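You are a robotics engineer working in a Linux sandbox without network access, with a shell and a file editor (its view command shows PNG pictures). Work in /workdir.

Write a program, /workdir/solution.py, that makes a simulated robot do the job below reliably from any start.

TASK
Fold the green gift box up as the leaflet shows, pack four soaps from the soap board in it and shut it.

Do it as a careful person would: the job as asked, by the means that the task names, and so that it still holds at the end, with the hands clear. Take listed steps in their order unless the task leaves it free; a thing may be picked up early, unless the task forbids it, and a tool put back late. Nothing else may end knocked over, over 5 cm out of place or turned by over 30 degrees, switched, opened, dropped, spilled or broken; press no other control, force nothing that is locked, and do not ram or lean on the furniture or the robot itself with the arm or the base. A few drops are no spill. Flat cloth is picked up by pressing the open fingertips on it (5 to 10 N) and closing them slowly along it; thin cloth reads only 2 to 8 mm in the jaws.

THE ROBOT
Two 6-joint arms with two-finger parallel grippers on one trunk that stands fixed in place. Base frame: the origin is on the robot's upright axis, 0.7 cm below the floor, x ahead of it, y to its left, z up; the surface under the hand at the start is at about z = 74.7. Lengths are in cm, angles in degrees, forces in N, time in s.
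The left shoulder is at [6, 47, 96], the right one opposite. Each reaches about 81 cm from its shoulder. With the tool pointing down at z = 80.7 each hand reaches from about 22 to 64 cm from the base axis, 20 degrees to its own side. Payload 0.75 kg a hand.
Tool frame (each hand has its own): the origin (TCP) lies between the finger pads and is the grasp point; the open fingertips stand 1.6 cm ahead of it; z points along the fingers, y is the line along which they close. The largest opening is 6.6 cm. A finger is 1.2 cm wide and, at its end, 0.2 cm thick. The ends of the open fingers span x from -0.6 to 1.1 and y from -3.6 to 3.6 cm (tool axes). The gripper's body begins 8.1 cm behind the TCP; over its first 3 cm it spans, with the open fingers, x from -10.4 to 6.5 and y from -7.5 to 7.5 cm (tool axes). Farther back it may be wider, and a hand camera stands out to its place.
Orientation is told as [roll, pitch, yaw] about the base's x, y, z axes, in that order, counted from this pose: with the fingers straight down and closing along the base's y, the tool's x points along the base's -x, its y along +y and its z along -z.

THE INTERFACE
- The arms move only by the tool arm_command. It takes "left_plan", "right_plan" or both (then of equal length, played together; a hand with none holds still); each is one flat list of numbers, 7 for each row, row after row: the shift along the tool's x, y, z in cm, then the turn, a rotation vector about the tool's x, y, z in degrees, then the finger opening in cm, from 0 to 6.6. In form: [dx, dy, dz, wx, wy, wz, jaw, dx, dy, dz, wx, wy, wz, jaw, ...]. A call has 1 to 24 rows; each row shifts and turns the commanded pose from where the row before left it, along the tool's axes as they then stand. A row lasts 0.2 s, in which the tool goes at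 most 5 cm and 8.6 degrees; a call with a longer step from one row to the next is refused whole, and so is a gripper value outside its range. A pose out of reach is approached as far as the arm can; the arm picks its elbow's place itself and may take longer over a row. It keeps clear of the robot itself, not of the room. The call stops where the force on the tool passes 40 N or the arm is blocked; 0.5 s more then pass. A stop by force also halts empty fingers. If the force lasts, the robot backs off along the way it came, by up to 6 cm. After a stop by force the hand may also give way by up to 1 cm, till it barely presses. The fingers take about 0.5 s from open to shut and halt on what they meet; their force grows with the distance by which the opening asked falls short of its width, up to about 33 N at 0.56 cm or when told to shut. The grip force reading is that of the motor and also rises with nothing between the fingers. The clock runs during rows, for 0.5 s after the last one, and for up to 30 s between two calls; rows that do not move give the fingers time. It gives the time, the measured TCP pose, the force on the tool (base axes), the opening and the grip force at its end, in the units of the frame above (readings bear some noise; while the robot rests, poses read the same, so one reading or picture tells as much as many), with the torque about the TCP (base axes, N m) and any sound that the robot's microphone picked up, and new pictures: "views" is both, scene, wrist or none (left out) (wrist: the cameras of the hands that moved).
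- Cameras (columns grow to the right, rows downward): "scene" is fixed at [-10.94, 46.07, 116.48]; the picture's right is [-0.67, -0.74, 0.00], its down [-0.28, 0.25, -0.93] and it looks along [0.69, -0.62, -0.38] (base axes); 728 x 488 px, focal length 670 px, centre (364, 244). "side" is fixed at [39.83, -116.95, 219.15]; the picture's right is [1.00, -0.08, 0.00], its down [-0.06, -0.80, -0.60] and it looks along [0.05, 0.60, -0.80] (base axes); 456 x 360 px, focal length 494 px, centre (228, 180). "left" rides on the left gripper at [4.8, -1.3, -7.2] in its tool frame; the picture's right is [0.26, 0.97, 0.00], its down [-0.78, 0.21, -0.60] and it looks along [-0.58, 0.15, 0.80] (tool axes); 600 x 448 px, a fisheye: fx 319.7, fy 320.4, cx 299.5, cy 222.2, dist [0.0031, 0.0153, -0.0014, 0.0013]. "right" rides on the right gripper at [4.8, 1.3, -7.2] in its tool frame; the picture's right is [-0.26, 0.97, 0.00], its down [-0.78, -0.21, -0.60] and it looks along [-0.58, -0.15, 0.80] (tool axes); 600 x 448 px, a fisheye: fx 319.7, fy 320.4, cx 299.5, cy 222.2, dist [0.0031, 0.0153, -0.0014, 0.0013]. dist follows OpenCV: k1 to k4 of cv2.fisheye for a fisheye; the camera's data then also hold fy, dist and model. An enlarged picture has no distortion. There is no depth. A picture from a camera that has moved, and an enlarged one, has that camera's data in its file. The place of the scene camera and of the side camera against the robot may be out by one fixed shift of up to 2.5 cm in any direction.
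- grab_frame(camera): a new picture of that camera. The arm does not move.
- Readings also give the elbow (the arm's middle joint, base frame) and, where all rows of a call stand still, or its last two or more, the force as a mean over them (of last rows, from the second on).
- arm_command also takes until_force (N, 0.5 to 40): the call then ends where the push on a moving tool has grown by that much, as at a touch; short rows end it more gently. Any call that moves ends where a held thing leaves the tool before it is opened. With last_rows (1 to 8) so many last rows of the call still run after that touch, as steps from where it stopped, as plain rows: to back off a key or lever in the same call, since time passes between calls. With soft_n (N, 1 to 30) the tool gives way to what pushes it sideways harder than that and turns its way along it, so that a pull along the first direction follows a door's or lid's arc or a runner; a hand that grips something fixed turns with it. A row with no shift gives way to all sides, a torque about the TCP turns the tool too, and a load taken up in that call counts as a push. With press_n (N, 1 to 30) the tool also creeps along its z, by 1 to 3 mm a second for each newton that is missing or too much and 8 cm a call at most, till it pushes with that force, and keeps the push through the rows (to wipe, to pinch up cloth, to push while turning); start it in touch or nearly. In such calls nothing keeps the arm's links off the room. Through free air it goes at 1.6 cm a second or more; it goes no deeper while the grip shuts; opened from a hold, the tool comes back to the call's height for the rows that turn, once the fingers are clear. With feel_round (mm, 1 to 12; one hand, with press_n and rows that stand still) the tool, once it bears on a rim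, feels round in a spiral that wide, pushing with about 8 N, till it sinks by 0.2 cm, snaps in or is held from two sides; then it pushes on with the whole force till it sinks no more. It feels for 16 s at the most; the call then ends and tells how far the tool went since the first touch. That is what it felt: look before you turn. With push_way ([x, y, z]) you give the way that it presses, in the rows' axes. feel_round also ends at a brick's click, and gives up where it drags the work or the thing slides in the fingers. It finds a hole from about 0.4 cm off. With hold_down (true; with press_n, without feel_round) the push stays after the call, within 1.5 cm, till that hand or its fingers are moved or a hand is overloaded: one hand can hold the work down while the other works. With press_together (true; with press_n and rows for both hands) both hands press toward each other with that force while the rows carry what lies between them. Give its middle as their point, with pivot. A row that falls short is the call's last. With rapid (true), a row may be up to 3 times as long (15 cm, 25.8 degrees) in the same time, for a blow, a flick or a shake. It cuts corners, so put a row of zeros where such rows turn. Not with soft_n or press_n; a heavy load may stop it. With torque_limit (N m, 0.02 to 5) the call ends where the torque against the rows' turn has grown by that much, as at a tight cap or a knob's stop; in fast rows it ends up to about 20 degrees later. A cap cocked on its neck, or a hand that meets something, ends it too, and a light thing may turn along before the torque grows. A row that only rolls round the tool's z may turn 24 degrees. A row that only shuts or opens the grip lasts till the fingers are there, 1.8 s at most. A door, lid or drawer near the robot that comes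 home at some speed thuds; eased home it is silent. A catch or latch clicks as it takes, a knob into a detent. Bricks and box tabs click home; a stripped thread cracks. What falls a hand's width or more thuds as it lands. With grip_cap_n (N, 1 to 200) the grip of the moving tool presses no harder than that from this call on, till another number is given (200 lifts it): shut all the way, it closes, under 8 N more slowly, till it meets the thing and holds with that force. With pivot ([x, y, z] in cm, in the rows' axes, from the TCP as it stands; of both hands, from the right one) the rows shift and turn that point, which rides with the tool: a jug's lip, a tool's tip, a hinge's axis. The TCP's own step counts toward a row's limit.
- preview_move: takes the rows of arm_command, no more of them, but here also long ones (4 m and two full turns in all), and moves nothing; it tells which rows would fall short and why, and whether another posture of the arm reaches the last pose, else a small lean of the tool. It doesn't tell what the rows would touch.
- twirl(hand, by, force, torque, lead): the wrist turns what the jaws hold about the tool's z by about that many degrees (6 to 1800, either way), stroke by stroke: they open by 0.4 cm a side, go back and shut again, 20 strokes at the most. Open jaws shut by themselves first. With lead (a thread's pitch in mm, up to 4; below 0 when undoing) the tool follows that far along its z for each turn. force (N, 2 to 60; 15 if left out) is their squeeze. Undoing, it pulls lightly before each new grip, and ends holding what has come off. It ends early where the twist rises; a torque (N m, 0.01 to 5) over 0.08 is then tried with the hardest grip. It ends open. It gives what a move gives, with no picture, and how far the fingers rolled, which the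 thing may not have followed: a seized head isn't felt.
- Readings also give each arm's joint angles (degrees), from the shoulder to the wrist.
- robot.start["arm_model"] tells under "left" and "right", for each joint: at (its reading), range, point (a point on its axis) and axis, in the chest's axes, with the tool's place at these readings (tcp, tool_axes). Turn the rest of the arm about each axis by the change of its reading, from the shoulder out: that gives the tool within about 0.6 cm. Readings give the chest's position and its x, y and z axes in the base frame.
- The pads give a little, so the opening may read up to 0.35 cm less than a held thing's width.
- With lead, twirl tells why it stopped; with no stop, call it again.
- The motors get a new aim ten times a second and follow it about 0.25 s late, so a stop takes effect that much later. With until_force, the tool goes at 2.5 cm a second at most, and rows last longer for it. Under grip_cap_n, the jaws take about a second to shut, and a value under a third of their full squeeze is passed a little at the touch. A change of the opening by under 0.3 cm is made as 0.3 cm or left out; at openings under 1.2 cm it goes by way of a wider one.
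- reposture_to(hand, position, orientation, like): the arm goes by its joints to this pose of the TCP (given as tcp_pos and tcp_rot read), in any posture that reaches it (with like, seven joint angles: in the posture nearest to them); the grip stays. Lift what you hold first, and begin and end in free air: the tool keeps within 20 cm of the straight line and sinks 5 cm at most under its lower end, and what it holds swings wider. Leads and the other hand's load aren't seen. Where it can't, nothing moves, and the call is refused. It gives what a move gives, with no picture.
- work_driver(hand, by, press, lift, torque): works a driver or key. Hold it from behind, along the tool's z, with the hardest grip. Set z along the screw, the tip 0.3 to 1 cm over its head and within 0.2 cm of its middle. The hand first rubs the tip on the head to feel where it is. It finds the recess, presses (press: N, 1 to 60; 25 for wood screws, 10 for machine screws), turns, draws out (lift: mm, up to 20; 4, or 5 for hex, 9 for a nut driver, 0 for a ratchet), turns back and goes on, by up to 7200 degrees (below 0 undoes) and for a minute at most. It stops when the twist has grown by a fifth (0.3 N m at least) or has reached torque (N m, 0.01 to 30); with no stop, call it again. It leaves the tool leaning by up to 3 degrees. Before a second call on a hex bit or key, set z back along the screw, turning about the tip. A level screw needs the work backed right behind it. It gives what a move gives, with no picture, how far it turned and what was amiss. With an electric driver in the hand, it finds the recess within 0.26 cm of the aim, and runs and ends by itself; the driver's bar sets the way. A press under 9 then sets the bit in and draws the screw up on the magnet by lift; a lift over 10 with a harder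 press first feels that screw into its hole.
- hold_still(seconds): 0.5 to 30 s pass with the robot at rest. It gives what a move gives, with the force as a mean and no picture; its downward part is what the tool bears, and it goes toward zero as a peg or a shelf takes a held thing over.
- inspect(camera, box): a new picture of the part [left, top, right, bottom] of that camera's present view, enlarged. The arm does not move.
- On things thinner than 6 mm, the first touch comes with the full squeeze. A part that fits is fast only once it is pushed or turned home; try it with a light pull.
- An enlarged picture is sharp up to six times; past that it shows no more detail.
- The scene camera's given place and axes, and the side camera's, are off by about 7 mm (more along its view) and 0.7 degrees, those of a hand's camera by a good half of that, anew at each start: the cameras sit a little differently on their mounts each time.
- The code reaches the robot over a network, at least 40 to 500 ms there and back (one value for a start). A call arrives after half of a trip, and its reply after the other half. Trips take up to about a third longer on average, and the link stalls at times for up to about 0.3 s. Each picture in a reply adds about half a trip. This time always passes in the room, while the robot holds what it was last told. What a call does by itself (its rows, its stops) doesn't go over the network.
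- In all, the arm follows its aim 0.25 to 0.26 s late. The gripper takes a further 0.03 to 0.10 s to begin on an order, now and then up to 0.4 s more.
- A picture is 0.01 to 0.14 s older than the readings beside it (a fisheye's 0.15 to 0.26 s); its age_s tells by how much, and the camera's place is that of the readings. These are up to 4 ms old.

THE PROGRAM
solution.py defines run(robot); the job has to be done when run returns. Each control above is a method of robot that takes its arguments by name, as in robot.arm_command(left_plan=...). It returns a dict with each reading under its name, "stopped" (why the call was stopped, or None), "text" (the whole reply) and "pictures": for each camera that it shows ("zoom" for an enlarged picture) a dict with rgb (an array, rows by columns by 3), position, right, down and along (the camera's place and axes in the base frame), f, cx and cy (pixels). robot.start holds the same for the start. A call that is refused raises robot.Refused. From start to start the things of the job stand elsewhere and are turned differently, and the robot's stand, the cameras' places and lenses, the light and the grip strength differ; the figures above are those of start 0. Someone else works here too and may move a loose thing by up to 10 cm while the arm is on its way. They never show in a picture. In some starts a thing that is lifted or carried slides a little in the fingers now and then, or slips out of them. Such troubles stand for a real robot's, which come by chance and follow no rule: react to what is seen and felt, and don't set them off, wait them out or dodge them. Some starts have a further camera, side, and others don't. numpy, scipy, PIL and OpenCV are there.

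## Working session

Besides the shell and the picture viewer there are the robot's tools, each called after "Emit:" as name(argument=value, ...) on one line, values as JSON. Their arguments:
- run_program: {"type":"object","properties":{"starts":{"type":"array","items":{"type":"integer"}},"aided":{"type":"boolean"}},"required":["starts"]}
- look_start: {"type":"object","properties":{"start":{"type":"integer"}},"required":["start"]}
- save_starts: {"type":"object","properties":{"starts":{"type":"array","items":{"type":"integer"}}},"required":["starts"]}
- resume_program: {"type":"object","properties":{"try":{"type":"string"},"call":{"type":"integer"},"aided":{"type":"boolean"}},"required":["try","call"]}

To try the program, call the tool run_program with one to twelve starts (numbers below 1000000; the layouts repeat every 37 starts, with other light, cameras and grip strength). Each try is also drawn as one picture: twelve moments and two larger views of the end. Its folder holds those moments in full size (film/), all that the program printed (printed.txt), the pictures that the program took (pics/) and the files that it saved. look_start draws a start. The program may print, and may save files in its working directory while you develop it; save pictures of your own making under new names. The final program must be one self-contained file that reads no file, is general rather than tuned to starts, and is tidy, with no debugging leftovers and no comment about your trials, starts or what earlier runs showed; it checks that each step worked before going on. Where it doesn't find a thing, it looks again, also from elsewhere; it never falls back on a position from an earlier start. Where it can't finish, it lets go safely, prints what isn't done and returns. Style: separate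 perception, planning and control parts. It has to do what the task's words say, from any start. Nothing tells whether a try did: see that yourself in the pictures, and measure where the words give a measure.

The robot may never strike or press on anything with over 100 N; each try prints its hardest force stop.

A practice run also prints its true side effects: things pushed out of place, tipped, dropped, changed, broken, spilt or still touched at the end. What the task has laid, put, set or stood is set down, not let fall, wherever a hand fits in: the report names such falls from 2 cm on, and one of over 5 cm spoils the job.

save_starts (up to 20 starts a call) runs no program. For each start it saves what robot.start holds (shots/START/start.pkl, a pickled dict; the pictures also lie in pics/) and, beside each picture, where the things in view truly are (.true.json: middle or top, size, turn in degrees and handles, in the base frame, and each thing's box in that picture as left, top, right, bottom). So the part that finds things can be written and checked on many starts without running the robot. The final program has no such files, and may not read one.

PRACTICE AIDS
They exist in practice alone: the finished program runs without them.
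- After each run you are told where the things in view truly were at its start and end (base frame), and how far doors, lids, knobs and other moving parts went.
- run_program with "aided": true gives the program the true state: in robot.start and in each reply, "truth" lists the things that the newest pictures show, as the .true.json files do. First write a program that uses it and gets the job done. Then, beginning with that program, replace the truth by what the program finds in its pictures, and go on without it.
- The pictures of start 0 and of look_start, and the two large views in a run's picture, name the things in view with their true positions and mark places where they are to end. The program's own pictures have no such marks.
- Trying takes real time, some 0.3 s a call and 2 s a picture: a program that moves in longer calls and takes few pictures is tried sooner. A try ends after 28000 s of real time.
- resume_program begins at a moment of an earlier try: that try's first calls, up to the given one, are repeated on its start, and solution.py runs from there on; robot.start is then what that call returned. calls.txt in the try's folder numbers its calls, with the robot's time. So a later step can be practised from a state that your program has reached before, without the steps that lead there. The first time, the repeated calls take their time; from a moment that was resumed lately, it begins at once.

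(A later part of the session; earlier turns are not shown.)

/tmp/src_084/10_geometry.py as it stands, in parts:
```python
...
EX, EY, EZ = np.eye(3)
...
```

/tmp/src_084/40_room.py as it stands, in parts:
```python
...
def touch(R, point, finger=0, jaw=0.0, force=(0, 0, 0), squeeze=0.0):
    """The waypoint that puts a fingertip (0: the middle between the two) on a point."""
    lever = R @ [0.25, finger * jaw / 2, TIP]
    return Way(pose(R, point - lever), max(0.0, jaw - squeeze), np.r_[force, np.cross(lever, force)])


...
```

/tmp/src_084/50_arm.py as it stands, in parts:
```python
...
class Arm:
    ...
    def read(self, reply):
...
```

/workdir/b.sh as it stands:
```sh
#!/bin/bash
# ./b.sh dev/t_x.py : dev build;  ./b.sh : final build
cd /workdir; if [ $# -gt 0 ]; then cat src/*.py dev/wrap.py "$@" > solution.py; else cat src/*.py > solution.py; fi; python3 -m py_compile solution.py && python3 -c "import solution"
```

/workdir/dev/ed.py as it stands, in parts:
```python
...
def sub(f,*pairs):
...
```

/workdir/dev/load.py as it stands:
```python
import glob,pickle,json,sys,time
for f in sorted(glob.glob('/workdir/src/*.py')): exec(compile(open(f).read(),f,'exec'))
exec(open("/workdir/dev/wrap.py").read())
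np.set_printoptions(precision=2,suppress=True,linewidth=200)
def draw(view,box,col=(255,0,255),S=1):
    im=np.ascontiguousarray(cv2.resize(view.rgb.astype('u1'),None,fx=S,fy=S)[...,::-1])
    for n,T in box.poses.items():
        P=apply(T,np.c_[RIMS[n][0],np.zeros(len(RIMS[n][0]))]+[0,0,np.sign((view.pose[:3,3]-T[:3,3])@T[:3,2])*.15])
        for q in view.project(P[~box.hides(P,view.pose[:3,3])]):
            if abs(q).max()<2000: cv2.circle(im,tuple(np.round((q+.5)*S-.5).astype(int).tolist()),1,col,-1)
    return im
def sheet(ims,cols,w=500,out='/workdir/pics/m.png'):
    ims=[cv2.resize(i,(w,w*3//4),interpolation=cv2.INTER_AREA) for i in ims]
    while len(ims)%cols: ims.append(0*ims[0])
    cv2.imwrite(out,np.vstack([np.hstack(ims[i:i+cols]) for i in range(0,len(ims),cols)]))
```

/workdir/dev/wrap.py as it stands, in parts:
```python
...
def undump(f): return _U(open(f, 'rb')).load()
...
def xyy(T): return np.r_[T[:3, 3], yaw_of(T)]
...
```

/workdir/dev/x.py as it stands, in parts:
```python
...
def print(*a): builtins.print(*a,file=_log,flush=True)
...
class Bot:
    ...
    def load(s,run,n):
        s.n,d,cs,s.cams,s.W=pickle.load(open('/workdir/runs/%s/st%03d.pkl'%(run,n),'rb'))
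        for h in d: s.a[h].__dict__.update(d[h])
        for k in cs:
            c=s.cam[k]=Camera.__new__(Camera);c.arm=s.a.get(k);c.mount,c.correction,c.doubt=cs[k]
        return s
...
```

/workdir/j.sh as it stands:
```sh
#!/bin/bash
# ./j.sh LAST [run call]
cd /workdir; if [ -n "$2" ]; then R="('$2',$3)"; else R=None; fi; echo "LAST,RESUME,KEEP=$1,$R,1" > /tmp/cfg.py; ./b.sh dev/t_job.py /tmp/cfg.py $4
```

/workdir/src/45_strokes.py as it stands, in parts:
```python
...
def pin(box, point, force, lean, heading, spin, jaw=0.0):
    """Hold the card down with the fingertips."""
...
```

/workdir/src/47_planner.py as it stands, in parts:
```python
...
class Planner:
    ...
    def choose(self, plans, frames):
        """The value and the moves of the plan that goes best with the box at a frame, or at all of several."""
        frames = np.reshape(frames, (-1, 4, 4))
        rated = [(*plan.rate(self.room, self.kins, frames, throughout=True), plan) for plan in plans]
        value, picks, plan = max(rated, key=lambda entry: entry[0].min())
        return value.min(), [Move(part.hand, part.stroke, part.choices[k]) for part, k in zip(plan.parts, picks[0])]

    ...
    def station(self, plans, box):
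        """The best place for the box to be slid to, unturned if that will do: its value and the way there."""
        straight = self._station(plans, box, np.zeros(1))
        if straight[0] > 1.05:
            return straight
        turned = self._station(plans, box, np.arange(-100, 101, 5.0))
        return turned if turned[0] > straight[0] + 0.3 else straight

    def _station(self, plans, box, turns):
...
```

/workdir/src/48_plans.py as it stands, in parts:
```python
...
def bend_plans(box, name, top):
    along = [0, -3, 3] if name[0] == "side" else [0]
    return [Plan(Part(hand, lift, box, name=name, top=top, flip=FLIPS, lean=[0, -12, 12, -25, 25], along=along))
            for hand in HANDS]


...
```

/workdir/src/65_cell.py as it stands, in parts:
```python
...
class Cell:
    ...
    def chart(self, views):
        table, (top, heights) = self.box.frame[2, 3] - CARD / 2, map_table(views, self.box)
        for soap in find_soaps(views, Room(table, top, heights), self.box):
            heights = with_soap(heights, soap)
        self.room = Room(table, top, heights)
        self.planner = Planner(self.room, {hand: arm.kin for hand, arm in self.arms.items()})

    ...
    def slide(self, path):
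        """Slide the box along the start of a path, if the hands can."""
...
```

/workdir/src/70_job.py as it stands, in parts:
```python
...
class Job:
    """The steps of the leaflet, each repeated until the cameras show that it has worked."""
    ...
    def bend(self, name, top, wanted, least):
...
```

```bash
cd /workdir && cat src/60_driver.py src/50_arm.py; cat dev/wrap.py dev/t_job.py dev/t_twist.py dev/plan1.py
```

```text
class Upset(Exception):
    """A motion or a look did not go as planned."""


class Driver:
    """Sends waypoints to the robot and keeps its readings."""

    def __init__(self, robot):
        self.robot = robot
        self.arms = {hand: Arm(robot.start, hand) for hand in HANDS}
        self.cameras = {name: Camera(picture, self.arms.get(name)) for name, picture in robot.start["pictures"].items()}
        self.clicks, self.carrying = 0, False

    def _note(self, reply):
        for arm in self.arms.values():
            arm.read(reply)
        self.clicks += sum(line.count("click") for line in reply["text"].splitlines() if line.startswith("heard"))
        return reply

    def view(self, name):
        view = View(self.cameras[name], self.robot.grab_frame(camera=name)["pictures"][name])
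        view.blot(PLATFORM, 2.5)
        for hand, arm in self.arms.items():
            if hand == name:
                for corners in finger_corners(arm.gap):
                    view.blot_finger(apply(arm.pose, corners))
            else:
                view.blot(arm.kin.skeleton(arm.joints), 6)
                view.blot(hand_skin(Way(arm.pose, arm.gap)), 0.8)
        return view

    def wait(self, seconds):
        self._note(self.robot.hold_still(seconds=seconds))

    def _send(self, rows, grip):
        """Send rows to one hand or both, and tell how many of them were played.

        A stop slackens both arms. Card that gives way in the fingers causes one, too; then the work goes on.
        """
        order = {hand + "_plan": [x for row in rows[hand] for x in row] for hand in rows}
        holds = {hand: [arm.way] * 2 for hand, arm in self.arms.items() if arm.wrench.any()}
        reply = self._note(self.robot.arm_command(**order, **({"grip_cap_n": grip} if grip else {})))
        text, count = reply["text"], max(map(len, rows.values()))
        last = re.search(r"stopped in row (\d+)|row (\d+): the arm would meet", text)
        played = min(count, int(last[1] or last[2])) if last else count
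        for hand, arm in self.arms.items():
            if reply["stopped"]:
                arm.resynchronise()
            elif "out of reach" in text and hand in rows:
                arm.fall_short(count - played)
        shortfall = max(map(float, re.findall(r"short by ([\d.]+) cm", text)), default=0)
        if shortfall > 1.5 or reply["stopped"] and "left the tool" not in text:
            raise Upset("the arm was stopped")
        if reply["stopped"] and self.carrying:
            self.carrying = False
            raise Upset("the soap has slipped out")
        holds = {hand: ways for hand, ways in holds.items() if hand not in rows or played == count}
        if reply["stopped"] and holds:
            self.follow(holds)
        return played

    def set_jaw(self, hand, jaw, grip=None):
        """Move the fingers alone, and wait until they are there."""
        self.arms[hand].jaw = float(jaw)
        self._send({hand: [[0, 0, 0, 0, 0, 0, float(jaw)]]}, grip)

    def pinch(self, hand, shut=WIDE):
        """Squeeze hard and ease off by degrees, so that the layers between the fingers can slide while they are still shut.

        If they do not shut to the given width, the other hand takes its push off them for a moment.
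        """
        arm, other = self.arms[hand], self.arms[other_hand(hand)]
        for grip in (200, 14, 8, 4):
            self.set_jaw(hand, 0, grip)
            self.wait(2)
            if grip == 200 and arm.gap > shut:
                pressing = other.way._replace(wrench=0.65 * other.wrench)
                self.play(other.hand, [Phase([Way(*pressing[:2])] * 2, pause=2), Phase([pressing] * 2, pause=2)])
        self.set_jaw(hand, max(1.3, arm.gap + 0.2), 200)

    def follow(self, paths, step=2.5, grip=None):
        """Take one hand or both through equally many waypoints."""
        samples, last = [], [self.arms[hand].way for hand in paths]
        for ways in zip(*paths.values()):
            changes = [(*separation(a.pose, b.pose), length(a.wrench[:3] - b.wrench[:3])) for a, b in zip(last, ways)]
            count = int(np.divide(changes, [step, 8, 5]).max()) + 1
            samples += [[between(a, b, k / count) for a, b in zip(last, ways)] for k in range(1, count + 1)]
            last = ways
        while samples:
            rows = {hand: [self.arms[hand].row(ways[k]) for ways in samples[:MOST_ROWS]] for k, hand in enumerate(paths)}
            samples = samples[max(1, self._send(rows, grip)):]

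    def move(self, hand, ways, step=2.5, grip=None, touching=True):
        self.follow({hand: ways if touching else ways + ways[-1:] * 2}, step, grip)
        if not touching:
            self.arms[hand].learn()

    def play(self, hand, phases):
        for phase in phases:
            if len(phase.ways) == 1 and max(separation(self.arms[hand].way.pose, phase.ways[0].pose)) < 0.01:
                self.set_jaw(hand, phase.ways[0].jaw, phase.grip)
            else:
                self.move(hand, phase.ways, phase.step, phase.grip, phase.touching)
            if phase.pause:
                self.wait(phase.pause)

    def bear_down(self, hand, force):
        """Adjust a hand's push until it reads about this force, unless it sinks in or nears the force stop."""
        arm = self.arms[hand]
        for _ in range(4):
            way, missing = arm.way, min(force - arm.force[2], (36 - length(arm.force)) / 2)
            if -3 < missing < 1.5 or not 0 < -way.wrench[2] < 55 or arm.height_above_way() < -1.3:
                break
            more = min(missing + 2 * np.sign(missing), (36 - length(arm.force)) / 2)
            self.move(hand, [pushing(way, -EZ * more)] * 2)

    def accompany(self, hand, phase, goal):
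        """Play a phase while the other hand goes evenly to a waypoint."""
        start, count = self.arms[other_hand(hand)].way, len(phase.ways)
        self.follow({hand: phase.ways, other_hand(hand): [between(start, goal, (k + 1) / count) for k in range(count)]}, phase.step)

    def back_off(self, hand):
        """Stop pushing, loosen the fingers and leave along the tool's axis."""
        arm, self.carrying = self.arms[hand], False
        for _ in range(3):
            loose = Way(shift(z=0.5 + 2 * abs(arm.pose[2, 1])) @ arm.pose, WIDE if arm.gap > 0.1 else 1.5)
            with suppress(Upset):
                self.move(hand, [Way(arm.pose, min(WIDE, arm.gap)), loose, loose], 0.2)
                self.move(hand, [withdrawn(raised(loose, 2), 7)], 1.5, touching=False)
                return


# ======================================================================================
# Control: the arms
# ======================================================================================

MOST_ROWS = 24


class Arm:
    """Turns true tool poses into rows, allowing for encoder offsets, sag and friction.

    A joint trails its command by a fixed play against its last motion. A Kalman filter
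    learns that play, the sag and the error of the assumed commanded pose from free moves.
    """

    PLAY = np.array([0.2, 1.15, 0.3, 0.13, 0.32, 0.25])
    SAG = np.array([0.0, 0.55, 0.3, 0.0, 0.0, 0.0])
    STIFFNESS = np.array([2.5, 7.0, 4.5, 1.2, 2.0, 0.6])
    NOISE = np.array([0.07, 0.17, 0.17, 0.12, 0.17, 0.2])

    def __init__(self, start, hand):
        self.hand = hand
        self.kin = Kinematics(start, hand)
        self.offset = np.zeros(6)
        self.read(start)
        self.aim = self.joints.copy()
        self.jaw = float(np.clip(self.gap, 0, WIDE))
        self.heading, self.wrench = np.zeros(6), np.zeros(6)
        self.commanded = self.kin.forward(self.joints - self.SAG)
        self.anchor = self.commanded[:3, 3].copy()
        self.trail = deque(maxlen=MOST_ROWS)
        self.state = np.r_[np.zeros(6), self.PLAY, self.SAG]
        self.spread = np.diag(np.r_[[0.2] * 6, self.PLAY * 0.25, 0.05, 0.3, 0.2, 0.1, 0.1, 0.1] ** 2)

    def read(self, reply):
        name = self.hand + "_"
        R = Rotation.from_euler("xyz", reply[name + "tcp_rot"], degrees=True).as_matrix() @ DOWN
        self.reading = pose(R, reply[name + "tcp_pos"])
        q = np.array(reply[name + "joint angles"])[Kinematics.JOINTS] * self.kin.sign
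        J = self.kin.jacobian(q)[:3]
        miss = self.reading[:3, 3] - self.kin.forward(q)[:3, 3]
        self.joints = q + J.T @ np.linalg.solve(J @ J.T + 0.01 * np.eye(3), miss)
        self.gap = reply[name + "finger_gap"]
        self.force = np.array(reply[name + "wrist_force"])

    @property
    def pose(self):
        """Where the tool truly is."""
        return self.kin.forward(self.joints + self.offset)

    @property
    def way(self):
        """The waypoint that the tool was last sent to."""
        return Way(self.kin.forward(self.aim + self.offset), self.jaw, self.wrench)

    def height_above_way(self):
        return self.pose[2, 3] - self.way.pose[2, 3]

    def _lag_model(self, q):
        arm = self.kin.forward(q)[:3, 3] - self.anchor
        carry = np.eye(6)
        carry[:3, 3:] = np.radians(np.cross(np.eye(3), arm)).T
        J = self.kin.jacobian(q)
        to_joints = np.linalg.solve(J.T @ J + 1e-3 * np.eye(6), J.T)
        return np.c_[to_joints @ carry, -np.diag(self.heading), np.eye(6)]

    def row(self, way):
        """The row that truly brings the tool to a waypoint, pushing with its wrench (N, N cm)."""
        q, wrench = self.kin.solve(way.pose) - self.offset, way.wrench
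        J = self.kin.jacobian(q)
        strain = (np.degrees(wrench[:3] @ J[:3]) + wrench[3:] @ J[3:]) / 100 / self.STIFFNESS
        self.heading = np.clip(self.heading + (q - self.aim) / 0.12, -1, 1)
        self.heading = np.clip(self.heading + 2 * strain / (0.25 + 0.25 * self.PLAY), -1, 1)
        self.aim, self.jaw, self.wrench = q, float(np.clip(way.jaw, 0, WIDE)), wrench
        step = inverse(self.commanded) @ self.kin.forward(q + strain - self._lag_model(q) @ self.state)
        move, spin = step[:3, 3], turn_vector(step[:3, :3])
        move = move * min(1, 4.95 / (length(move) + 1e-9))
        spin = spin * min(1, 8.55 / (length(spin) + 1e-9))
        self.commanded = self.commanded @ pose(turn(spin), move)
        self.trail.append((self.commanded, self.aim, self.heading, self.jaw, self.wrench))
        return [float(x) for x in (*move, *spin, self.jaw)]

    def learn(self):
        """Update the lag model after a move that ended in free air."""
        H = self._lag_model(self.aim)
        noise = self.NOISE + self.PLAY * (1 - np.abs(self.heading))
        self.spread += np.diag(np.r_[[0] * 12, self.NOISE * 0.15] ** 2)
        expected = H @ self.spread @ H.T + np.diag(noise ** 2)
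        gain, most = self.spread @ H.T @ np.linalg.inv(expected), 3.5 * np.sqrt(np.diag(expected))
        self.state += gain @ np.clip(self.joints - self.aim, -most, most)
        self.spread -= gain @ H @ self.spread

    def fall_short(self, dropped):
        """Note that a row fell a little short and that so many after it were dropped."""
        self.commanded, self.aim, self.heading, self.jaw, self.wrench = self.trail[-1 - dropped]
        self.spread[:6, :6] += np.eye(6)

    def resynchronise(self):
        """After a stop the commanded pose is known only roughly: start from the readings."""
        self.aim = self.joints.copy()
        self.heading, self.wrench = np.zeros(6), np.zeros(6)
        self.state[:6] = 0
        self.commanded = self.kin.forward(self.joints - self.state[12:])
        self.anchor = self.commanded[:3, 3].copy()
        self.spread[:6, :] = self.spread[:, :6] = 0
        self.spread[:6, :6] = 4 * np.eye(6)


# ---------------------------------------------------------------- dev wrapper
import pickle, builtins, types, time, traceback, io
np.set_printoptions(precision=2, suppress=True, linewidth=200)
_log = None
def log(*a):
    global _log
    _log = _log or open('log.txt', 'w')
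    builtins.print(*a, file=_log, flush=True)
class _P(pickle.Pickler):
    def persistent_id(s, o):
        if isinstance(o, Spy): return 'robot'
        if isinstance(o, (type, types.FunctionType)) and globals().get(o.__name__) is o: return o.__name__
class _U(pickle.Unpickler):
    def persistent_load(s, k): return globals().get('SPY') if k == 'robot' else globals()[k]
def dump(o, f):
    with open(f, 'wb') as h: _P(h).dump(o)
def undump(f): return _U(open(f, 'rb')).load()
View.__getstate__ = lambda s: {**s.__dict__, 'rgb': cv2.imencode('.jpg', np.clip(s.rgb + .5, 0, 255).astype('u1'), [1, 98, cv2.IMWRITE_JPEG_SAMPLING_FACTOR, cv2.IMWRITE_JPEG_SAMPLING_FACTOR_444])[1]}
View.__setstate__ = lambda s, d: s.__dict__.update(d, rgb=(d['rgb'] if d['rgb'].ndim == 3 else cv2.imdecode(d['rgb'], 1)).astype(np.float32))
NAMES = {('side', -1): 'right side', ('side', 1): 'left side', ('wing', -1): 'right lid wing', ('wing', 1): 'left lid wing', 'flap': 'lid flap', 'inner': 'inner wall', 'top': 'wall top', 'front': 'front wall', 'back': 'back wall', 'lid': 'lid'}
for s_ in (-1, 1):
    for t_ in (-1, 1): NAMES['ear', s_, t_] = ('left' if s_ > 0 else 'right') + (' front' if t_ > 0 else ' back') + ' ear'
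def short(c): return c[:2] if isinstance(c, str) else c[0][0] + ''.join('+' if x > 0 else '-' for x in c[1:])
def true_frame(truth):
    th = {t['name'][15:]: t for t in truth if t['name'].startswith('green')}
    M = {'back wall': (0, -8.16), 'right side': (-9.65, 0), 'left side': (9.65, 0), 'front wall': (0, 8.15)}
    if '' not in th or not any(k in th for k in M): return None
    A = np.array([M[k] for k in M if k in th] + [(0, 0)]); Bq = np.array([th[k]['pivot'][:2] for k in M if k in th] + [th['']['centre'][:2]])
    a = A - A.mean(0); b = Bq - Bq.mean(0); an = atand((a[:, 0] * b[:, 1] - a[:, 1] * b[:, 0]).sum(), (a * b).sum())
    return flat_pose(*(Bq.mean(0) - turn(EZ * an)[:2, :2] @ A.mean(0)), an, (np.mean(th['']['foot_top_z']) + th['']['centre'][2]) / 2)
def xyy(T): return np.r_[T[:3, 3], yaw_of(T)]
class Spy:
    def __init__(s, robot):
        s.robot, s.start, s.Refused, s.n, s.folds, s.frame, s.tilt, s.soaps = robot, robot.start, robot.Refused, 0, {}, None, 0, []
        s.note(robot.start)
        if 'arm_model' not in s.start: s.start = {**pickle.load(open('/workdir/shots/0/start.pkl', 'rb')), **s.start}
    def note(s, r):
        s.r = r
        if r.get('truth'):
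            d = {t['name'][15:]: t['now'] for t in r['truth'] if 'now' in t}
            s.folds.update({k: d[v] for k, v in NAMES.items() if v in d})
            f = true_frame(r['truth']); s.frame = s.frame if f is None else f
            s.tilt = ([t['tilt'] for t in r['truth'] if t['name'] == 'green gift box'] + [s.tilt])[0]
            s.soaps = [t for t in r['truth'] if t['name'] == 'soap'] or s.soaps
    def __getattr__(s, name):
        def call(**kw):
            r = getattr(s.robot, name)(**kw); s.n += 1; s.note(r)
            odd = [l for l in r['text'].split('\n') if l and not l.startswith(('left_', 'right_', 'chest', 'clock', 'truth', 'stops so far', 'taken')) and 'joints allow' not in l and 'picture' not in l]
            if odd: log(s.n, '  !!', [l[:160] for l in odd])
            return r
        return call
import os
_seen = {}; TQ = []
def changes():
    o = {short(c): round(a) for c, a in SPY.folds.items()}
    if SPY.frame is not None: o['B'] = str(xyy(SPY.frame).round(1)[[0, 1, 3]]); o['tilt'] = SPY.tilt
    new = ' '.join(f'{k}={v}' for k, v in o.items() if _seen.get(k, 0) != v); _seen.update(o); return new
def hook(cls, name):
    def deco(f):
        old = getattr(cls, name); setattr(cls, name, lambda s, *a, **k: f(old, s, *a, **k))
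    return deco
@hook(Driver, '_send')
def _(old, s, rows, grip):
    try: return old(s, rows, grip)
    finally:
        for h in rows:
            a = s.arms[h]; TQ.append((h, a.kin.solve(a.commanded) + a._lag_model(a.aim)[:, :6] @ a.state[:6], a.joints, a.kin.jacobian(a.joints), a.force, np.array(SPY.r[h + '_moment']), a.wrench))
            a = s.arms[h]; B = JOB.cell.box.frame if JOB.cell.box else np.eye(4)
            log(' ', SPY.n, h[0], 'at', apply(inverse(B), apply(a.pose, [.25, 0, TIP])).round(1), 'e', ((a.pose[:3, 3] - a.way.pose[:3, 3]) @ B[:3, :3]).round(1), 'F', (a.force @ B[:3, :3]).round().astype(int), 'gap', a.gap, '/%.1f' % a.jaw, SPY.r[h + '_finger_force'], changes())
@hook(Driver, 'view')
def _(old, s, name):
    v = old(s, name); VIEWS.append(v); return v
@hook(Cell, 'look')
def _(old, s, *hands, more=()):
    VIEWS[:] = more; before = s.box, dict(s.unsure); t = time.process_time()
    try: return old(s, *hands, more=more)
    except Upset: log('LOOK FAILED'); raise
    finally:
        if KEEP: dump((VIEWS, before, s.box, SPY.frame, dict(SPY.folds)), 'look%04d.pkl' % SPY.n)
        err = '' if SPY.frame is None or not hasattr(JOB, 'W') else (xyy(s.box.frame) - xyy(JOB.W @ SPY.frame))[[0, 1, 3]].round(1)
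        log('LOOK', SPY.n, xyy(s.box.frame)[[0, 1, 3]].round(1), err, *[f'{short(c)}={a:.0f}' + (f'({SPY.folds[c]:.0f})' if c in SPY.folds else '') for c, a in s.box.folds.items() if c in before[1] or abs(a - SPY.folds.get(c, a)) > 6 and c not in LOCKED], '%.0fs' % (time.process_time() - t))
@hook(Cell, 'begin')
def _(old, s, move, *a, **k):
    log('BEGIN', SPY.n, move.hand, move.stroke.__name__, {k: v for k, v in move.choice.items() if k != 'states'}); return old(s, move, *a, **k)
@hook(Cell, 'recover')
def _(old, s):
    log('RECOVER', SPY.n, traceback.format_exc().splitlines()[-1]); return old(s)
@hook(Cell, 'slide')
def _(old, s, path):
    log('SLIDE', xyy(path[0]).round(1), xyy(path[-1]).round(1)); return old(s, path)
def soap_error(s):
    t = [apply(JOB.W, x['centre']) for x in SPY.soaps] if hasattr(JOB, 'W') else []
    p = apply(s.frame, EZ * s.size[2] / 2)
    return min((p - x for x in t), key=length).round(1) if t else ''
_find = find_soaps
def find_soaps(views, room, box):
    t = time.process_time(); r = _find(views, room, box)
    if hasattr(JOB, 'W'): dump((views, box, JOB.cell.room, [dict(centre=apply(JOB.W, x['centre']), yaw=x['yaw']) for x in SPY.soaps]), 'sv%04d.pkl' % SPY.n)
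    log('SOAPS', SPY.n, *[f'{xyy(inverse(box.frame) @ x.frame).round(1)}{soap_error(x)}' for x in r], '%.0fs' % (time.process_time() - t)); return r
@hook(Cell, 'see_soap')
def _(old, s, hand, soap, *a):
    VIEWS[:] = []; r = None
    try: r = old(s, hand, soap, *a); return r
    finally:
        r, ev = fit_soap(soap_votes_beside(VIEWS, s.box), soap)
        dump((VIEWS, s.box, [r or soap], SPY.soaps), 'soaps%04d.pkl' % SPY.n)
        log('SOAP', SPY.n, hand, r and xyy(inverse(soap.frame) @ r.frame).round(1), r and soap_error(r), 'ev %.2f' % ev, 'was', soap_error(soap))
@hook(Job, 'carry')
def _(old, s, soap, c, b):
    log('CARRY', SPY.n, c.hand, xyy(soap.frame).round(), xyy(c.place).round(), c.choice); return old(s, soap, c, b)
def snapshot():
    c = JOB.cell; keep = c.room, c.planner, c.__dict__.pop('views', None); c.room = c.planner = None
    dump((JOB, STEP, HOME), 'st%04d.pkl' % SPY.n); c.room, c.planner, _ = keep
@hook(Cell, 'prepare')
def _(old, s, plans):
    snapshot(); log('PREPARE', SPY.n); return old(s, plans)
def run(robot):
    global SPY, JOB, STEP, HOME, VIEWS
    SPY = Spy(robot); VIEWS = []; t0 = time.time()
    if RESUME:
        d = '/workdir/runs/' + RESUME[0]; JOB, STEP, HOME = undump(d + '/st%04d.pkl' % RESUME[1]); HOME = HOME or d; SPY.n = RESUME[1]
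        c = JOB.cell; c.room = undump(HOME + '/cell.pkl')[0].room; c.planner = Planner(c.room, {h: a.kin for h, a in c.arms.items()})
        J = Job(SPY)
        for o, n in [(JOB, J), (c, J.cell), (c.driver, J.driver)] + [(c.arms[h], J.cell.arms[h]) for h in HANDS]: o.__dict__.update({**n.__dict__, **o.__dict__})
    else: JOB, STEP, HOME = Job(SPY), 0, None
    try:
        while STEP < min(LAST, len(JOB.steps())):
            what, f, *args = JOB.steps()[STEP]; log('STEP', STEP, SPY.n, what, args, 'real %.0f' % (time.time() - t0)); STEP and snapshot()
            f(*args)
            if STEP == 0:
                if SPY.frame is not None: JOB.W = JOB.cell.box.frame @ inverse(SPY.frame)
                dump((JOB.cell, SPY.frame, SPY.start.get('truth')), 'cell.pkl')
            STEP += 1
        snapshot(); log('END', SPY.n, 'real %.0f' % (time.time() - t0))
    except Exception: log('FAILED', SPY.n, traceback.format_exc()[-600:])
    pickle.dump(TQ, open('tq.pkl', 'wb')); JOB.cell.let_go()
_steps = Job.steps
FORCE = [8]
def drag_plans(box):
    yield Plan(Part("right", pin, box, point=[(0, -5, 0), (0, 3, 0)], force=FORCE[0], lean=[5, 20, 35], heading=list(range(0, 360, 45)), spin=[0, 180], jaw=WIDE), supported=False), 180
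def twist_test(self):
    cell = self.cell
    for FORCE[0] in (8, 14):
        start = cell.box.frame
        cands = [shift(x, y) @ start @ shift(0, -5) @ flat_pose(0, 0, a) @ shift(0, 5) for a in (25, -25) for x in (0, -4) for y in (0, -5)]
        goal = cands[cell.planner.slide_room(cell.box, np.array(cands)).argmax()]
        for g in (goal, start):
            try: log('OK', cell.slide([cell.box.frame, g]))
            except Upset: cell.recover()
Job.twist_test = twist_test
Job.steps = lambda s: _steps(s)[:1] + [('twist', s.twist_test)]
exec(open('/workdir/dev/load.py').read())
def stages():
    for s in (1,-1):
        for a in (17,37,82): yield f'side{s}>{a}',lambda b:bend_plans(b,('side',s),172),{('side',s):a}
    for t in (1,-1):
        for s in (1,-1): yield f'ear{s},{t}',lambda b:ear_plans(b,('ear',s,t)),{('ear',s,t):86}
    for a in (17,32): yield 'inner',lambda b:bend_plans(b,'inner',72),{'inner':a}
    yield 'front',front_plans,LOCKED
    for a in (17,37,60): yield f'flap>{a}',lambda b:bend_plans(b,'flap',114),{'flap':a}
    for s in (1,-1):
        for a in (18,39,88,95): yield f'wing{s}>{a}',lambda b:bend_plans(b,('wing',s),176),{('wing',s):a}
    yield 'raise',raise_plans,{'back':14}
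    yield 'back',back_plans,{'back':45,'lid':2}
    if 'lid_plans' in globals():
        yield 'slots',packing_plans,{}
        yield 'lid',lid_plans,{}
def sim(c):
    P=c.planner;b=c.box;print(' start',xyy(b.frame)[[0,1,3]].round())
    for name,plans,after in stages():
        t0=time.time();pl=plans(b);o=[]
        for attempt in range(7):
            v,m=P.choose(pl,b.frame)
            if v>1-attempt/7: break
            best,path=P.station(pl,b)
            if best<v+.3 or len(path)<2: o.append('best%.1f'%best);break
            mv,fr=P.leg(b,path,drag_plans(b))
            if not mv: o.append(f'NOLEG{xyy(path[-1]).round()}');break
            b=b.placed(fr[-1]);o.append('+'.join(x.hand[0]+x.stroke.__name__[-3:] for x in mv)+str(xyy(b.frame)[[0,1,3]].round().astype(int)))
        if o or v<1 or '-v' in sys.argv: print('  ',name,'%.1f'%v,*o,'%.0fs'%(time.time()-t0),*([(x.hand[0],[y for k,y in x.choice.items() if k not in('states','name','top','force')]) for x in m] if '-v' in sys.argv else []),flush=True)
        if name=='slots':
            S=sort_soaps(find_soaps(c.views,c.room,c.box),b,set())[1];t0=time.time()
            for k,(s,sl) in enumerate(zip(S,SLOTS)): print('    soap',xyy(s.frame).round(),*[(x.hand[0],xyy(x.place)[[0,1,3]].round().astype(int).tolist(),x.choice['lean']) for x in P.carries(s,sl,b,S[k+1:],[x.frame for x in S[:k]])],'%.0fs'%(time.time()-t0))
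        b=b.folded(after)
if __name__=='__main__':
    for n in sys.argv[1:]:
        if n[0]!='-': c,F,truth=undump(sorted(glob.glob(f'runs/*_start{n}/cell.pkl'))[-1]);print(n,end='');c.chart(c.views);sim(c)
```

```bash
cd /workdir && ls -d runs/*_start15; cat dev/map2.py; timeout 500 python3 dev/plan1.py 15; grep -E "SLIDE|STEP|FAILED|PREPARE" runs/093_start15/log.txt | head -40
```

```text
runs/064_start15
runs/087_start15
runs/093_start15
runs/094_start15
exec(open('/workdir/dev/load.py').read())
# top view: rectified picture with obstacle and table outlines
ims=[];S=4
for n in sys.argv[1:]:
    c,F,truth=undump(sorted(glob.glob(f'runs/*_start{n}/cell.pkl'))[-1]);c.chart(c.views);R=c.room
    x,y=np.meshgrid(np.arange(90,10,-1/S),np.arange(45,-85,-1/S),indexing='ij');P=np.stack([x,y,0*x+R.table],-1)
    C=np.array([v.colours(v.project(P)) for v in c.views]);C[is_dark(C)]=np.nan
    import warnings;warnings.simplefilter('ignore');im=np.ascontiguousarray(np.nan_to_num(np.nanmedian(C,0)).clip(0,255).astype('u1')[...,::-1])
    for m,col in ((R.support(P)>0,(255,255,0)),(R.clearance(P)<0,(0,255,255)),(R.clearance(P+5*EZ)<0,(0,0,255)),(R.clearance(P+14*EZ)<0,(255,0,255))):
        cv2.drawContours(im,cv2.findContours(m.astype('u1'),cv2.RETR_LIST,cv2.CHAIN_APPROX_NONE)[0],-1,col,1)
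    cv2.putText(im,n,(5,20),0,.7,(255,255,255),2);ims.append(im)
while len(ims)%2: ims.append(0*im)
cv2.imwrite('pics/m.png',np.vstack([np.hstack(ims[i:i+2]) for i in range(0,len(ims),2)]))
15 start [ 56. -19.  72.]
   side1>17 -0.5 rpin[ 55 -21  72] NOLEG[ 53. -27.  74.  97.] 9s
   side1>37 -0.1 NOLEG[ 53. -27.  74.  97.] 5s
   side1>82 1.2 rpin[ 53 -25  72] 3s
   side-1>17 1.3 rall[ 53 -21  72] 5s
   side-1>82 1.4 rall[ 49 -21  72] 4s
   ear1,1 1.0 rall[ 47 -23  42] rall[ 41 -13 -43] lall[ 38 -13 -43] 33s
   ear-1,1 1.2 lall[ 41 -13 -43] 7s
   ear-1,-1 1.2 lall[ 43  -7 -43] 7s
   inner 1.8 rall[ 46 -19  -8] rall[ 47 -21  27] 8s
   front 0.8 rall[ 53 -11  27] best0.8 29s
   wing1>18 1.8 rall[ 53 -11 -18] 1s
   wing-1>18 1.5 rall[ 61  -7 -18] 1s
   wing-1>95 1.2 rall[ 53  -3 -18] lall[ 53  -1 -18] 1s
   back 0.7 best1.0 4s
   slots 1.4 rall[ 47 -21 -18] 1s
    soap [ 31.   6.  75. 131.] ('r', [50, -25, -18], -24) 1s
    soap [ 36.  12.  75. 135.] ('l', [38, -2, 120], 12) ('r', [42, -23, -18], 0) 2s
    soap [ 42.  17.  75. 132.] ('l', [38, -2, 120], 12) ('r', [52, -19, -18], 0) 3s
    soap [ 47.  23.  75. 136.] ('l', [38, -2, 120], 12) ('r', [44, -17, -18], 0) 4s
   lid 0.8 rall[ 41 -13 -18] best0.8 9s
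STEP 0 0 find the blank [] real 0
STEP 1 77 raise the sides [('side', 1), 172, 83, 72] real 295
PREPARE 77
SLIDE [ 56.1 -18.6  74.   72.5] [ 53.1 -26.6  74.   97.5]
SLIDE [ 54.4 -20.3  74.   72.4] [ 52.9 -28.3  74.  102.4]
FAILED 88 t(*self.cell.prepare(plans(self.cell.box)))
    snapshot(); log('PREPARE', SPY.n); return old(s, plans)
```

```bash
cd /workdir && cat src/40_room.py
```

```text
# ======================================================================================
# Planning: room for the hands
# ======================================================================================

WIDE, TIP = 6.6, 1.6
TRUNK_X, TRUNK_Z = 18.3, 84.3
FINGER = Solid([*product((-0.4, 0.85), (0, 0.2), (TIP,)), *product((-1.4, 1.4), (1.8,), (-1.5,)),
                *product((-2.8, 2.8), (0.7, 2.7), (-4.8,)), *product((-2, 2), (0.7, 2.7), (-7.4,))])
HOUSING = [Solid([*product((-1.7, 1.7), (-7.6, 7.6), (-7.3,)), *product((-3, 3), (-7.6, 7.6), (-9.7,))]),
           Solid(product((3.8, 6.5), (-2.6, 2.6), (-6.9, -9.7))),
           Solid(product((-4, 2.5), (-3.8, 3.8), (-9.7, -22))),
           Solid((x, y, z) for y in (-2.1, 2.1) for x, z in ((-10.4, -9.5), (-11.6, -11.8), (-7.3, -13.7), (-4, -11)))]
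PLATFORM = np.array(list(product((15, 12, 9, 6), range(-66, 67, 2), (80,))), float)
HOUSING_POINTS = np.vstack([solid.corners for solid in HOUSING])


def hand_points(jaws):
    """The corners of the gripper at these openings, in the tool's frame; the fingers come first."""
    one = FINGER.corners + np.asarray(jaws)[..., None, None] * EY / 2
    housing = np.broadcast_to(HOUSING_POINTS, (*np.shape(jaws), *HOUSING_POINTS.shape))
    return np.concatenate([one, one * [1, -1, 1], housing], -2)


def hand_distance(T, jaw, points, fingers=True):
    """How near the gripper comes to any of the points."""
    local = apply(inverse(T), points)
    local = local[length(local - [0, 0, -9]) < 19]
    near = [solid.distance(local).min(initial=5) for solid in HOUSING]
    if fingers:
        local[:, 1] = np.abs(local[:, 1]) - jaw / 2
        near.append(FINGER.distance(local).min(initial=5))
    return min(near)


def finger_corners(jaw):
    return [(FINGER.corners + EY * jaw / 2) * [1, s, 1] for s in (-1, 1)]


def hand_skin(way):
    """Points all over the gripper at a waypoint."""
    pieces = [solid.corners for solid in HOUSING] + finger_corners(way.jaw)
    points = np.vstack([(c[:, None] * share + c * (1 - share)).reshape(-1, 3) for c in pieces for share in (0.25, 0.5)])
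    return apply(way.pose, np.unique(np.round(points), axis=0))


def thickened(points, radius):
    return (points[:, None] + radius * np.vstack([np.eye(3), -np.eye(3)])).reshape(-1, 3)


Way = namedtuple("Way", "pose jaw wrench", defaults=[np.zeros(6)])
Phase = namedtuple("Phase", "ways step grip touching pause", defaults=[2.5, None, True, 0])


def touch(R, point, finger=0, jaw=0.0, force=(0, 0, 0), squeeze=0.0):
    """The waypoint that puts a fingertip (0: the middle between the two) on a point."""
    lever = R @ [0.25, finger * jaw / 2, TIP]
    return Way(pose(R, point - lever), max(0.0, jaw - squeeze), np.r_[force, np.cross(lever, force)])


def moved(T, way):
    return Way(T @ way.pose, way.jaw, (way.wrench.reshape(2, 3) @ T[:3, :3].T).ravel())


def placed_phases(T, phases):
    return [phase._replace(ways=[moved(T, way) for way in phase.ways]) for phase in phases]


def between(a, b, t):
    return Way(blend(a.pose, b.pose, t), a.jaw + (b.jaw - a.jaw) * t, a.wrench + (b.wrench - a.wrench) * t)


def raised(way, height):
    return Way(shift(z=height) @ way.pose, way.jaw)


def pushing(way, force):
    return way._replace(wrench=way.wrench + np.r_[force, 0, 0, 0])


def withdrawn(way, distance):
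    return Way(way.pose @ shift(z=-distance), way.jaw)


def upright(closing):
    """The tool pointing down, with its fingers closing along a level direction."""
    return np.c_[np.cross(closing, -EZ), closing, -EZ]


def leaning(towards, angle):
    """The turn that tips the wrist towards a level direction."""
    return turn(np.cross(EZ, unit(towards)) * angle)


def depth_within(mask):
    return np.where(mask, ndimage.distance_transform_edt(mask) - 0.5, 0.5 - ndimage.distance_transform_edt(~mask))


class Room:
    """The table, and how far each point is from the things on it and from the robot's trunk."""

    def __init__(self, table, top, heights):
        self.table, self.corner = table, MAP_CORNER + EZ * table
        x, y, z = np.indices(MAP_SHAPE) + self.corner[:, None, None, None]
        trunk = (x < TRUNK_X) & (z > table + 2.5) & (z < TRUNK_Z) | (np.hypot(x - 6, np.abs(y) - 47) < 11)
        self.distances = depth_within(~trunk & (z - table > heights[..., None] - 0.5))
        self.depths = depth_within(top)

    def _cells(self, points):
        return tuple(np.moveaxis(np.clip(points - self.corner + 0.5, 0, np.subtract(MAP_SHAPE, 1)).astype(int), -1, 0))

    def clearance(self, points):
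        return self.distances[self._cells(points)]

    def support(self, points):
        """How far points lie inside the table's edge."""
        return self.depths[self._cells(points)[:2]]

    def spare(self, kin, poses, jaw, fingers=True, push=0.0):
        """The room that an arm has at each pose, in cm; below 0 it cannot be there.

        A push is made by aiming deeper, and that aim has to be clear of the trunk as well.
        """
        q, reach = kin.postures(poses)
        joints = np.minimum(q - kin.limits[:, 0], kin.limits[:, 1] - q).min(-1)
        room = np.min([reach - 0.8, (joints - 6) / 4, (q[:, 4] - 12) / 4], 0)
        reached = room > -1
        points = apply_each(poses[reached], hand_points(jaw))
        housing, tips = points[:, -len(HOUSING_POINTS):], points[:, [0, len(FINGER.corners)]]
        footing = np.where(tips[..., 2] < self.table + 0.7, self.support(tips) - 1, 9)
        trunk = np.maximum(housing[..., 0] - TRUNK_X - 0.05 * push, housing[..., 2] - TRUNK_Z - 0.3 * push)
        room[reached] = np.minimum(room[reached], trunk.min(-1) if push else 9)
        room[reached] = np.min([room[reached], footing.min(-1), 4 * (housing[..., 2].min(-1) - self.table - 0.5),
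                                self.clearance(points if fingers else housing).min(-1) - 0.3], 0)
        return room
```

```bash
cd /workdir && timeout 500 python3 dev/map2.py 15 25
```

```text
(no output)
```

View /workdir/pics/m.png

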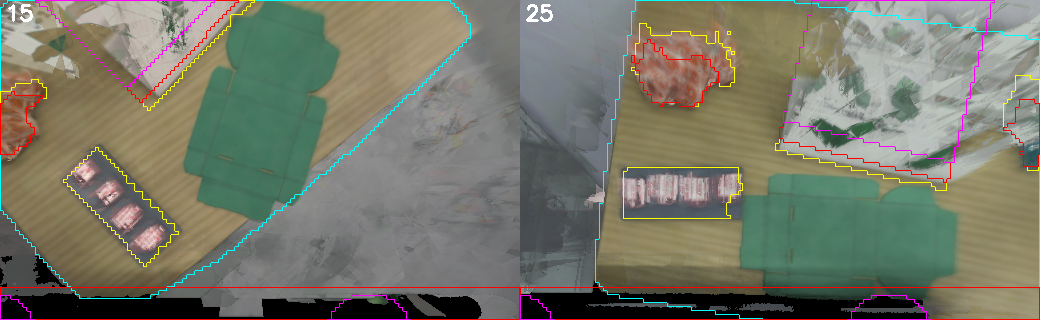

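```bash
cd /workdir && cat > /tmp/a.py <<'E'
exec(open('/workdir/dev/load.py').read())
for f in sys.argv[1:]:
    c,F,truth=undump(f'runs/{f}/cell.pkl');c.chart(c.views);P=c.planner;b=c.box
    for s in (1,-1):
        pl=bend_plans(b,('side',s),172)
        v,p=P._station(pl,b,np.zeros(1));print(f,s,'here %.2f'%P.choose(pl,b.frame)[0],'straight %.2f'%v,xyy(p[-1]).round(),end=' ')
        v,p=P._station(pl,b,np.arange(-100,101,5.));print('turned %.2f'%v,xyy(p[-1]).round(),flush=True)
E
timeout 550 python3 /tmp/a.py 064_start15 087_start15 093_start15 094_start15 $(basename $(ls -d runs/*_start25|tail -1))
```

```text
064_start15 1 here -1.51 straight 0.50 [ 52. -25.  74.  72.] turned 1.37 [ 53. -25.  74.  87.]
064_start15 -1 here 1.17 straight 1.17 [ 56. -19.  74.  72.] turned 1.41 [ 50. -21.  74.  87.]
087_start15 1 here -1.52 straight 1.04 [ 55. -29.  74.  72.] turned 1.63 [ 53. -27.  74.  97.]
087_start15 -1 here 1.28 straight 1.28 [ 56. -19.  74.  72.] turned 1.52 [ 52. -19.  74.  77.]
093_start15 1 here -1.52 straight 1.01 [ 53. -27.  74.  72.] turned 1.63 [ 53. -27.  74.  97.]
093_start15 -1 here 1.28 straight 1.28 [ 56. -19.  74.  72.] turned 1.62 [ 53. -23.  74.  87.]
094_start15 1 here -1.52 straight 0.91 [ 53. -27.  74.  72.] turned 1.63 [ 53. -27.  74.  97.]
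094_start15 -1 here 1.28 straight 1.28 [ 56. -19.  74.  72.] turned 1.52 [ 52. -19.  74.  77.]
087_start25 1 here 1.42 straight 1.42 [ 31. -30.  73.  -3.] turned 1.42 [ 31. -30.  73.  -3.]
087_start25 -1 here -2.46 straight 0.00 [ 31. -30.  73.  -3.] turned 0.00 [ 31. -30.  73.  -3.]
```

```bash
cd /workdir; cat > /tmp/a.py <<'E'
import sys
src=open('/workdir/dev/plan1.py').read().replace("""    for s in (1,-1):
        for a in (17,37,82): yield f'side""","""    for s in (1,-1):
        if s==-1:
            for a in (18,39,88,95): yield f'wing1>{a}',lambda b:bend_plans(b,('wing',1),176),{('wing',1):a}
        for a in (17,37,82): yield f'side""").replace("""    for s in (1,-1):
        for a in (18,39,88,95)""","""    for s in (-1,):
        for a in (18,39,88,95)""")
exec(src)
E
timeout 550 python3 /tmp/a.py 25
```

```text
25 start [ 31. -30.  -3.]
   wing1>18 -0.6 best0.0 1s
   wing1>39 -0.6 best0.0 1s
   wing1>88 -0.9 rall[ 33 -32  -3] rall[ 34 -34  -8] NOLEG[ 33. -50.  73.   2.] 13s
   wing1>95 1.2 rall[ 24 -18  22] 4s
   side-1>17 -0.6 rall[ 30 -26  12] rall[ 31 -28   7] rall[ 33 -30   2] rall[ 34 -32  -3] NOLEG[ 39. -32.  73. -13.] 21s
   side-1>37 -0.5 NOLEG[ 39. -32.  73. -13.] 4s
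   side-1>82 -0.5 NOLEG[ 39. -32.  73. -13.] 5s
   ear1,1 1.1 rall[ 33 -30  -3] 7s
   ear-1,1 -0.4 best0.0 5s
   ear-1,-1 -1.2 best0.0 4s
   inner 1.7 rall[ 33 -32  -3] 3s
   front 0.6 rall[ 34 -26  -3] best0.6 5s
   wing-1>18 1.2 rall[ 31 -56   7] rall[ 31 -68  22] 2s
   wing-1>95 1.3 rall[ 31 -66  17] 1s
   raise -0.1 best0.0 3s
   back -15.8 best0.0 2s
   slots -8.7 best0.0 6s
    soap [42. -7. 74. -1.] ('r', [36, -68, 17], 0) 5s
    soap [41.  1. 74.  1.] ('r', [28, -70, -163], -12) 9s
    soap [42.  8. 74. -3.] ('l', [28, 0, -180], 0) ('r', [34, -62, 17], 0) 13s
    soap [41. 16. 74.  2.] ('l', [28, 0, 0], 0) ('r', [26, -65, 17], 12) 17s
   lid -24.6 best0.0 1s
```

```bash
cd /workdir && cat dev/ed.py && python3 - <<'E'
import sys; sys.path.insert(0,'dev')
from ed import sub
sub('45','''def pin(box, point, force, lean, heading, spin, jaw=0.0):''','''def pin(box, point, force, lean, heading, spin):''',
'''    on = touch(R, np.add(point, EZ * 0.25), 0, jaw)
''','''    on = touch(R, np.add(point, EZ * 0.25))
''','touch(R, np.add(point, EZ * 0.25), 0, jaw, -EZ * force)','touch(R, np.add(point, EZ * 0.25), force=-EZ * force)')
sub('47','''    def station(self, plans, box):
        """The best place for the box to be slid to, unturned if that will do: its value and the way there."""
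        straight = self._station(plans, box, np.zeros(1))
        if straight[0] > 1.05:
            return straight
        turned = self._station(plans, box, np.arange(-100, 101, 5.0))
        return turned if turned[0] > straight[0] + 0.3 else straight
''','''    def stations(self, plans, box):
        """The best places for the box to be slid to, unturned if that will do: their values and the ways there."""
        straight = self._station(plans, box, np.zeros(1))
        if straight[0] > 1.05:
            return [straight]
        turned = self._station(plans, box, np.arange(-100, 101, 5.0))
        return [turned, straight] if turned[0] > straight[0] + 0.3 else [straight, turned]
''')
sub('65','''            best, path = self.planner.station(plans, self.box)
            if best < value + 0.3 or len(path) < 2 or not self.slide(path):
                break
''','''            if not any(best > value + 0.3 and len(path) > 1 and self.slide(path)
                       for best, path in self.planner.stations(plans, self.box)):
                break
''')
sub('70','''                *[("raise the sides", self.bend, ("side", s), 172, 83, 72) for s in (1, -1)],
''','''                ("raise the sides", self.raise_sides),
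''','''    def fold_ear(self''','''    def raise_sides(self):
        """Begin with a side that is within reach: a standing wall is the best handle for sliding the box."""
        def awkward(name):
            return self.cell.planner.choose(bend_plans(self.cell.box, name, 172), self.cell.box.frame)[0] <= 1

        for name in sorted([("side", 1), ("side", -1)], key=awkward):
            self.bend(name, 172, 83, 72)

    def fold_ear(self''')
E
cat >> dev/t_job.py <<'E'
_steps0 = Job.steps
Job.steps = lambda s: _steps0(s)[:2] + [('-', lambda: None)] + _steps0(s)[2:]
E
sed -i 's/best,path=P.station(pl,b)/best,path=P.stations(pl,b)[0]/' dev/plan1.py; ./j.sh 15; rm -rf runs/*/pics
```

```text
import glob
def sub(f,*pairs):
    f=(glob.glob('/workdir/src/%s*'%f) or ['/workdir/'+f])[0];s=open(f).read()
    for a,b in zip(pairs[::2],pairs[1::2]):
        if isinstance(a,tuple):
            i=s.index(a[0]);j=s.index(a[1],i+1) if a[1] else len(s);s=s[:i]+b+s[j:]
        else:
            assert s.count(a)==1,(f,a,s.count(a));s=s.replace(a,b)
    open(f,'w').write(s)
```

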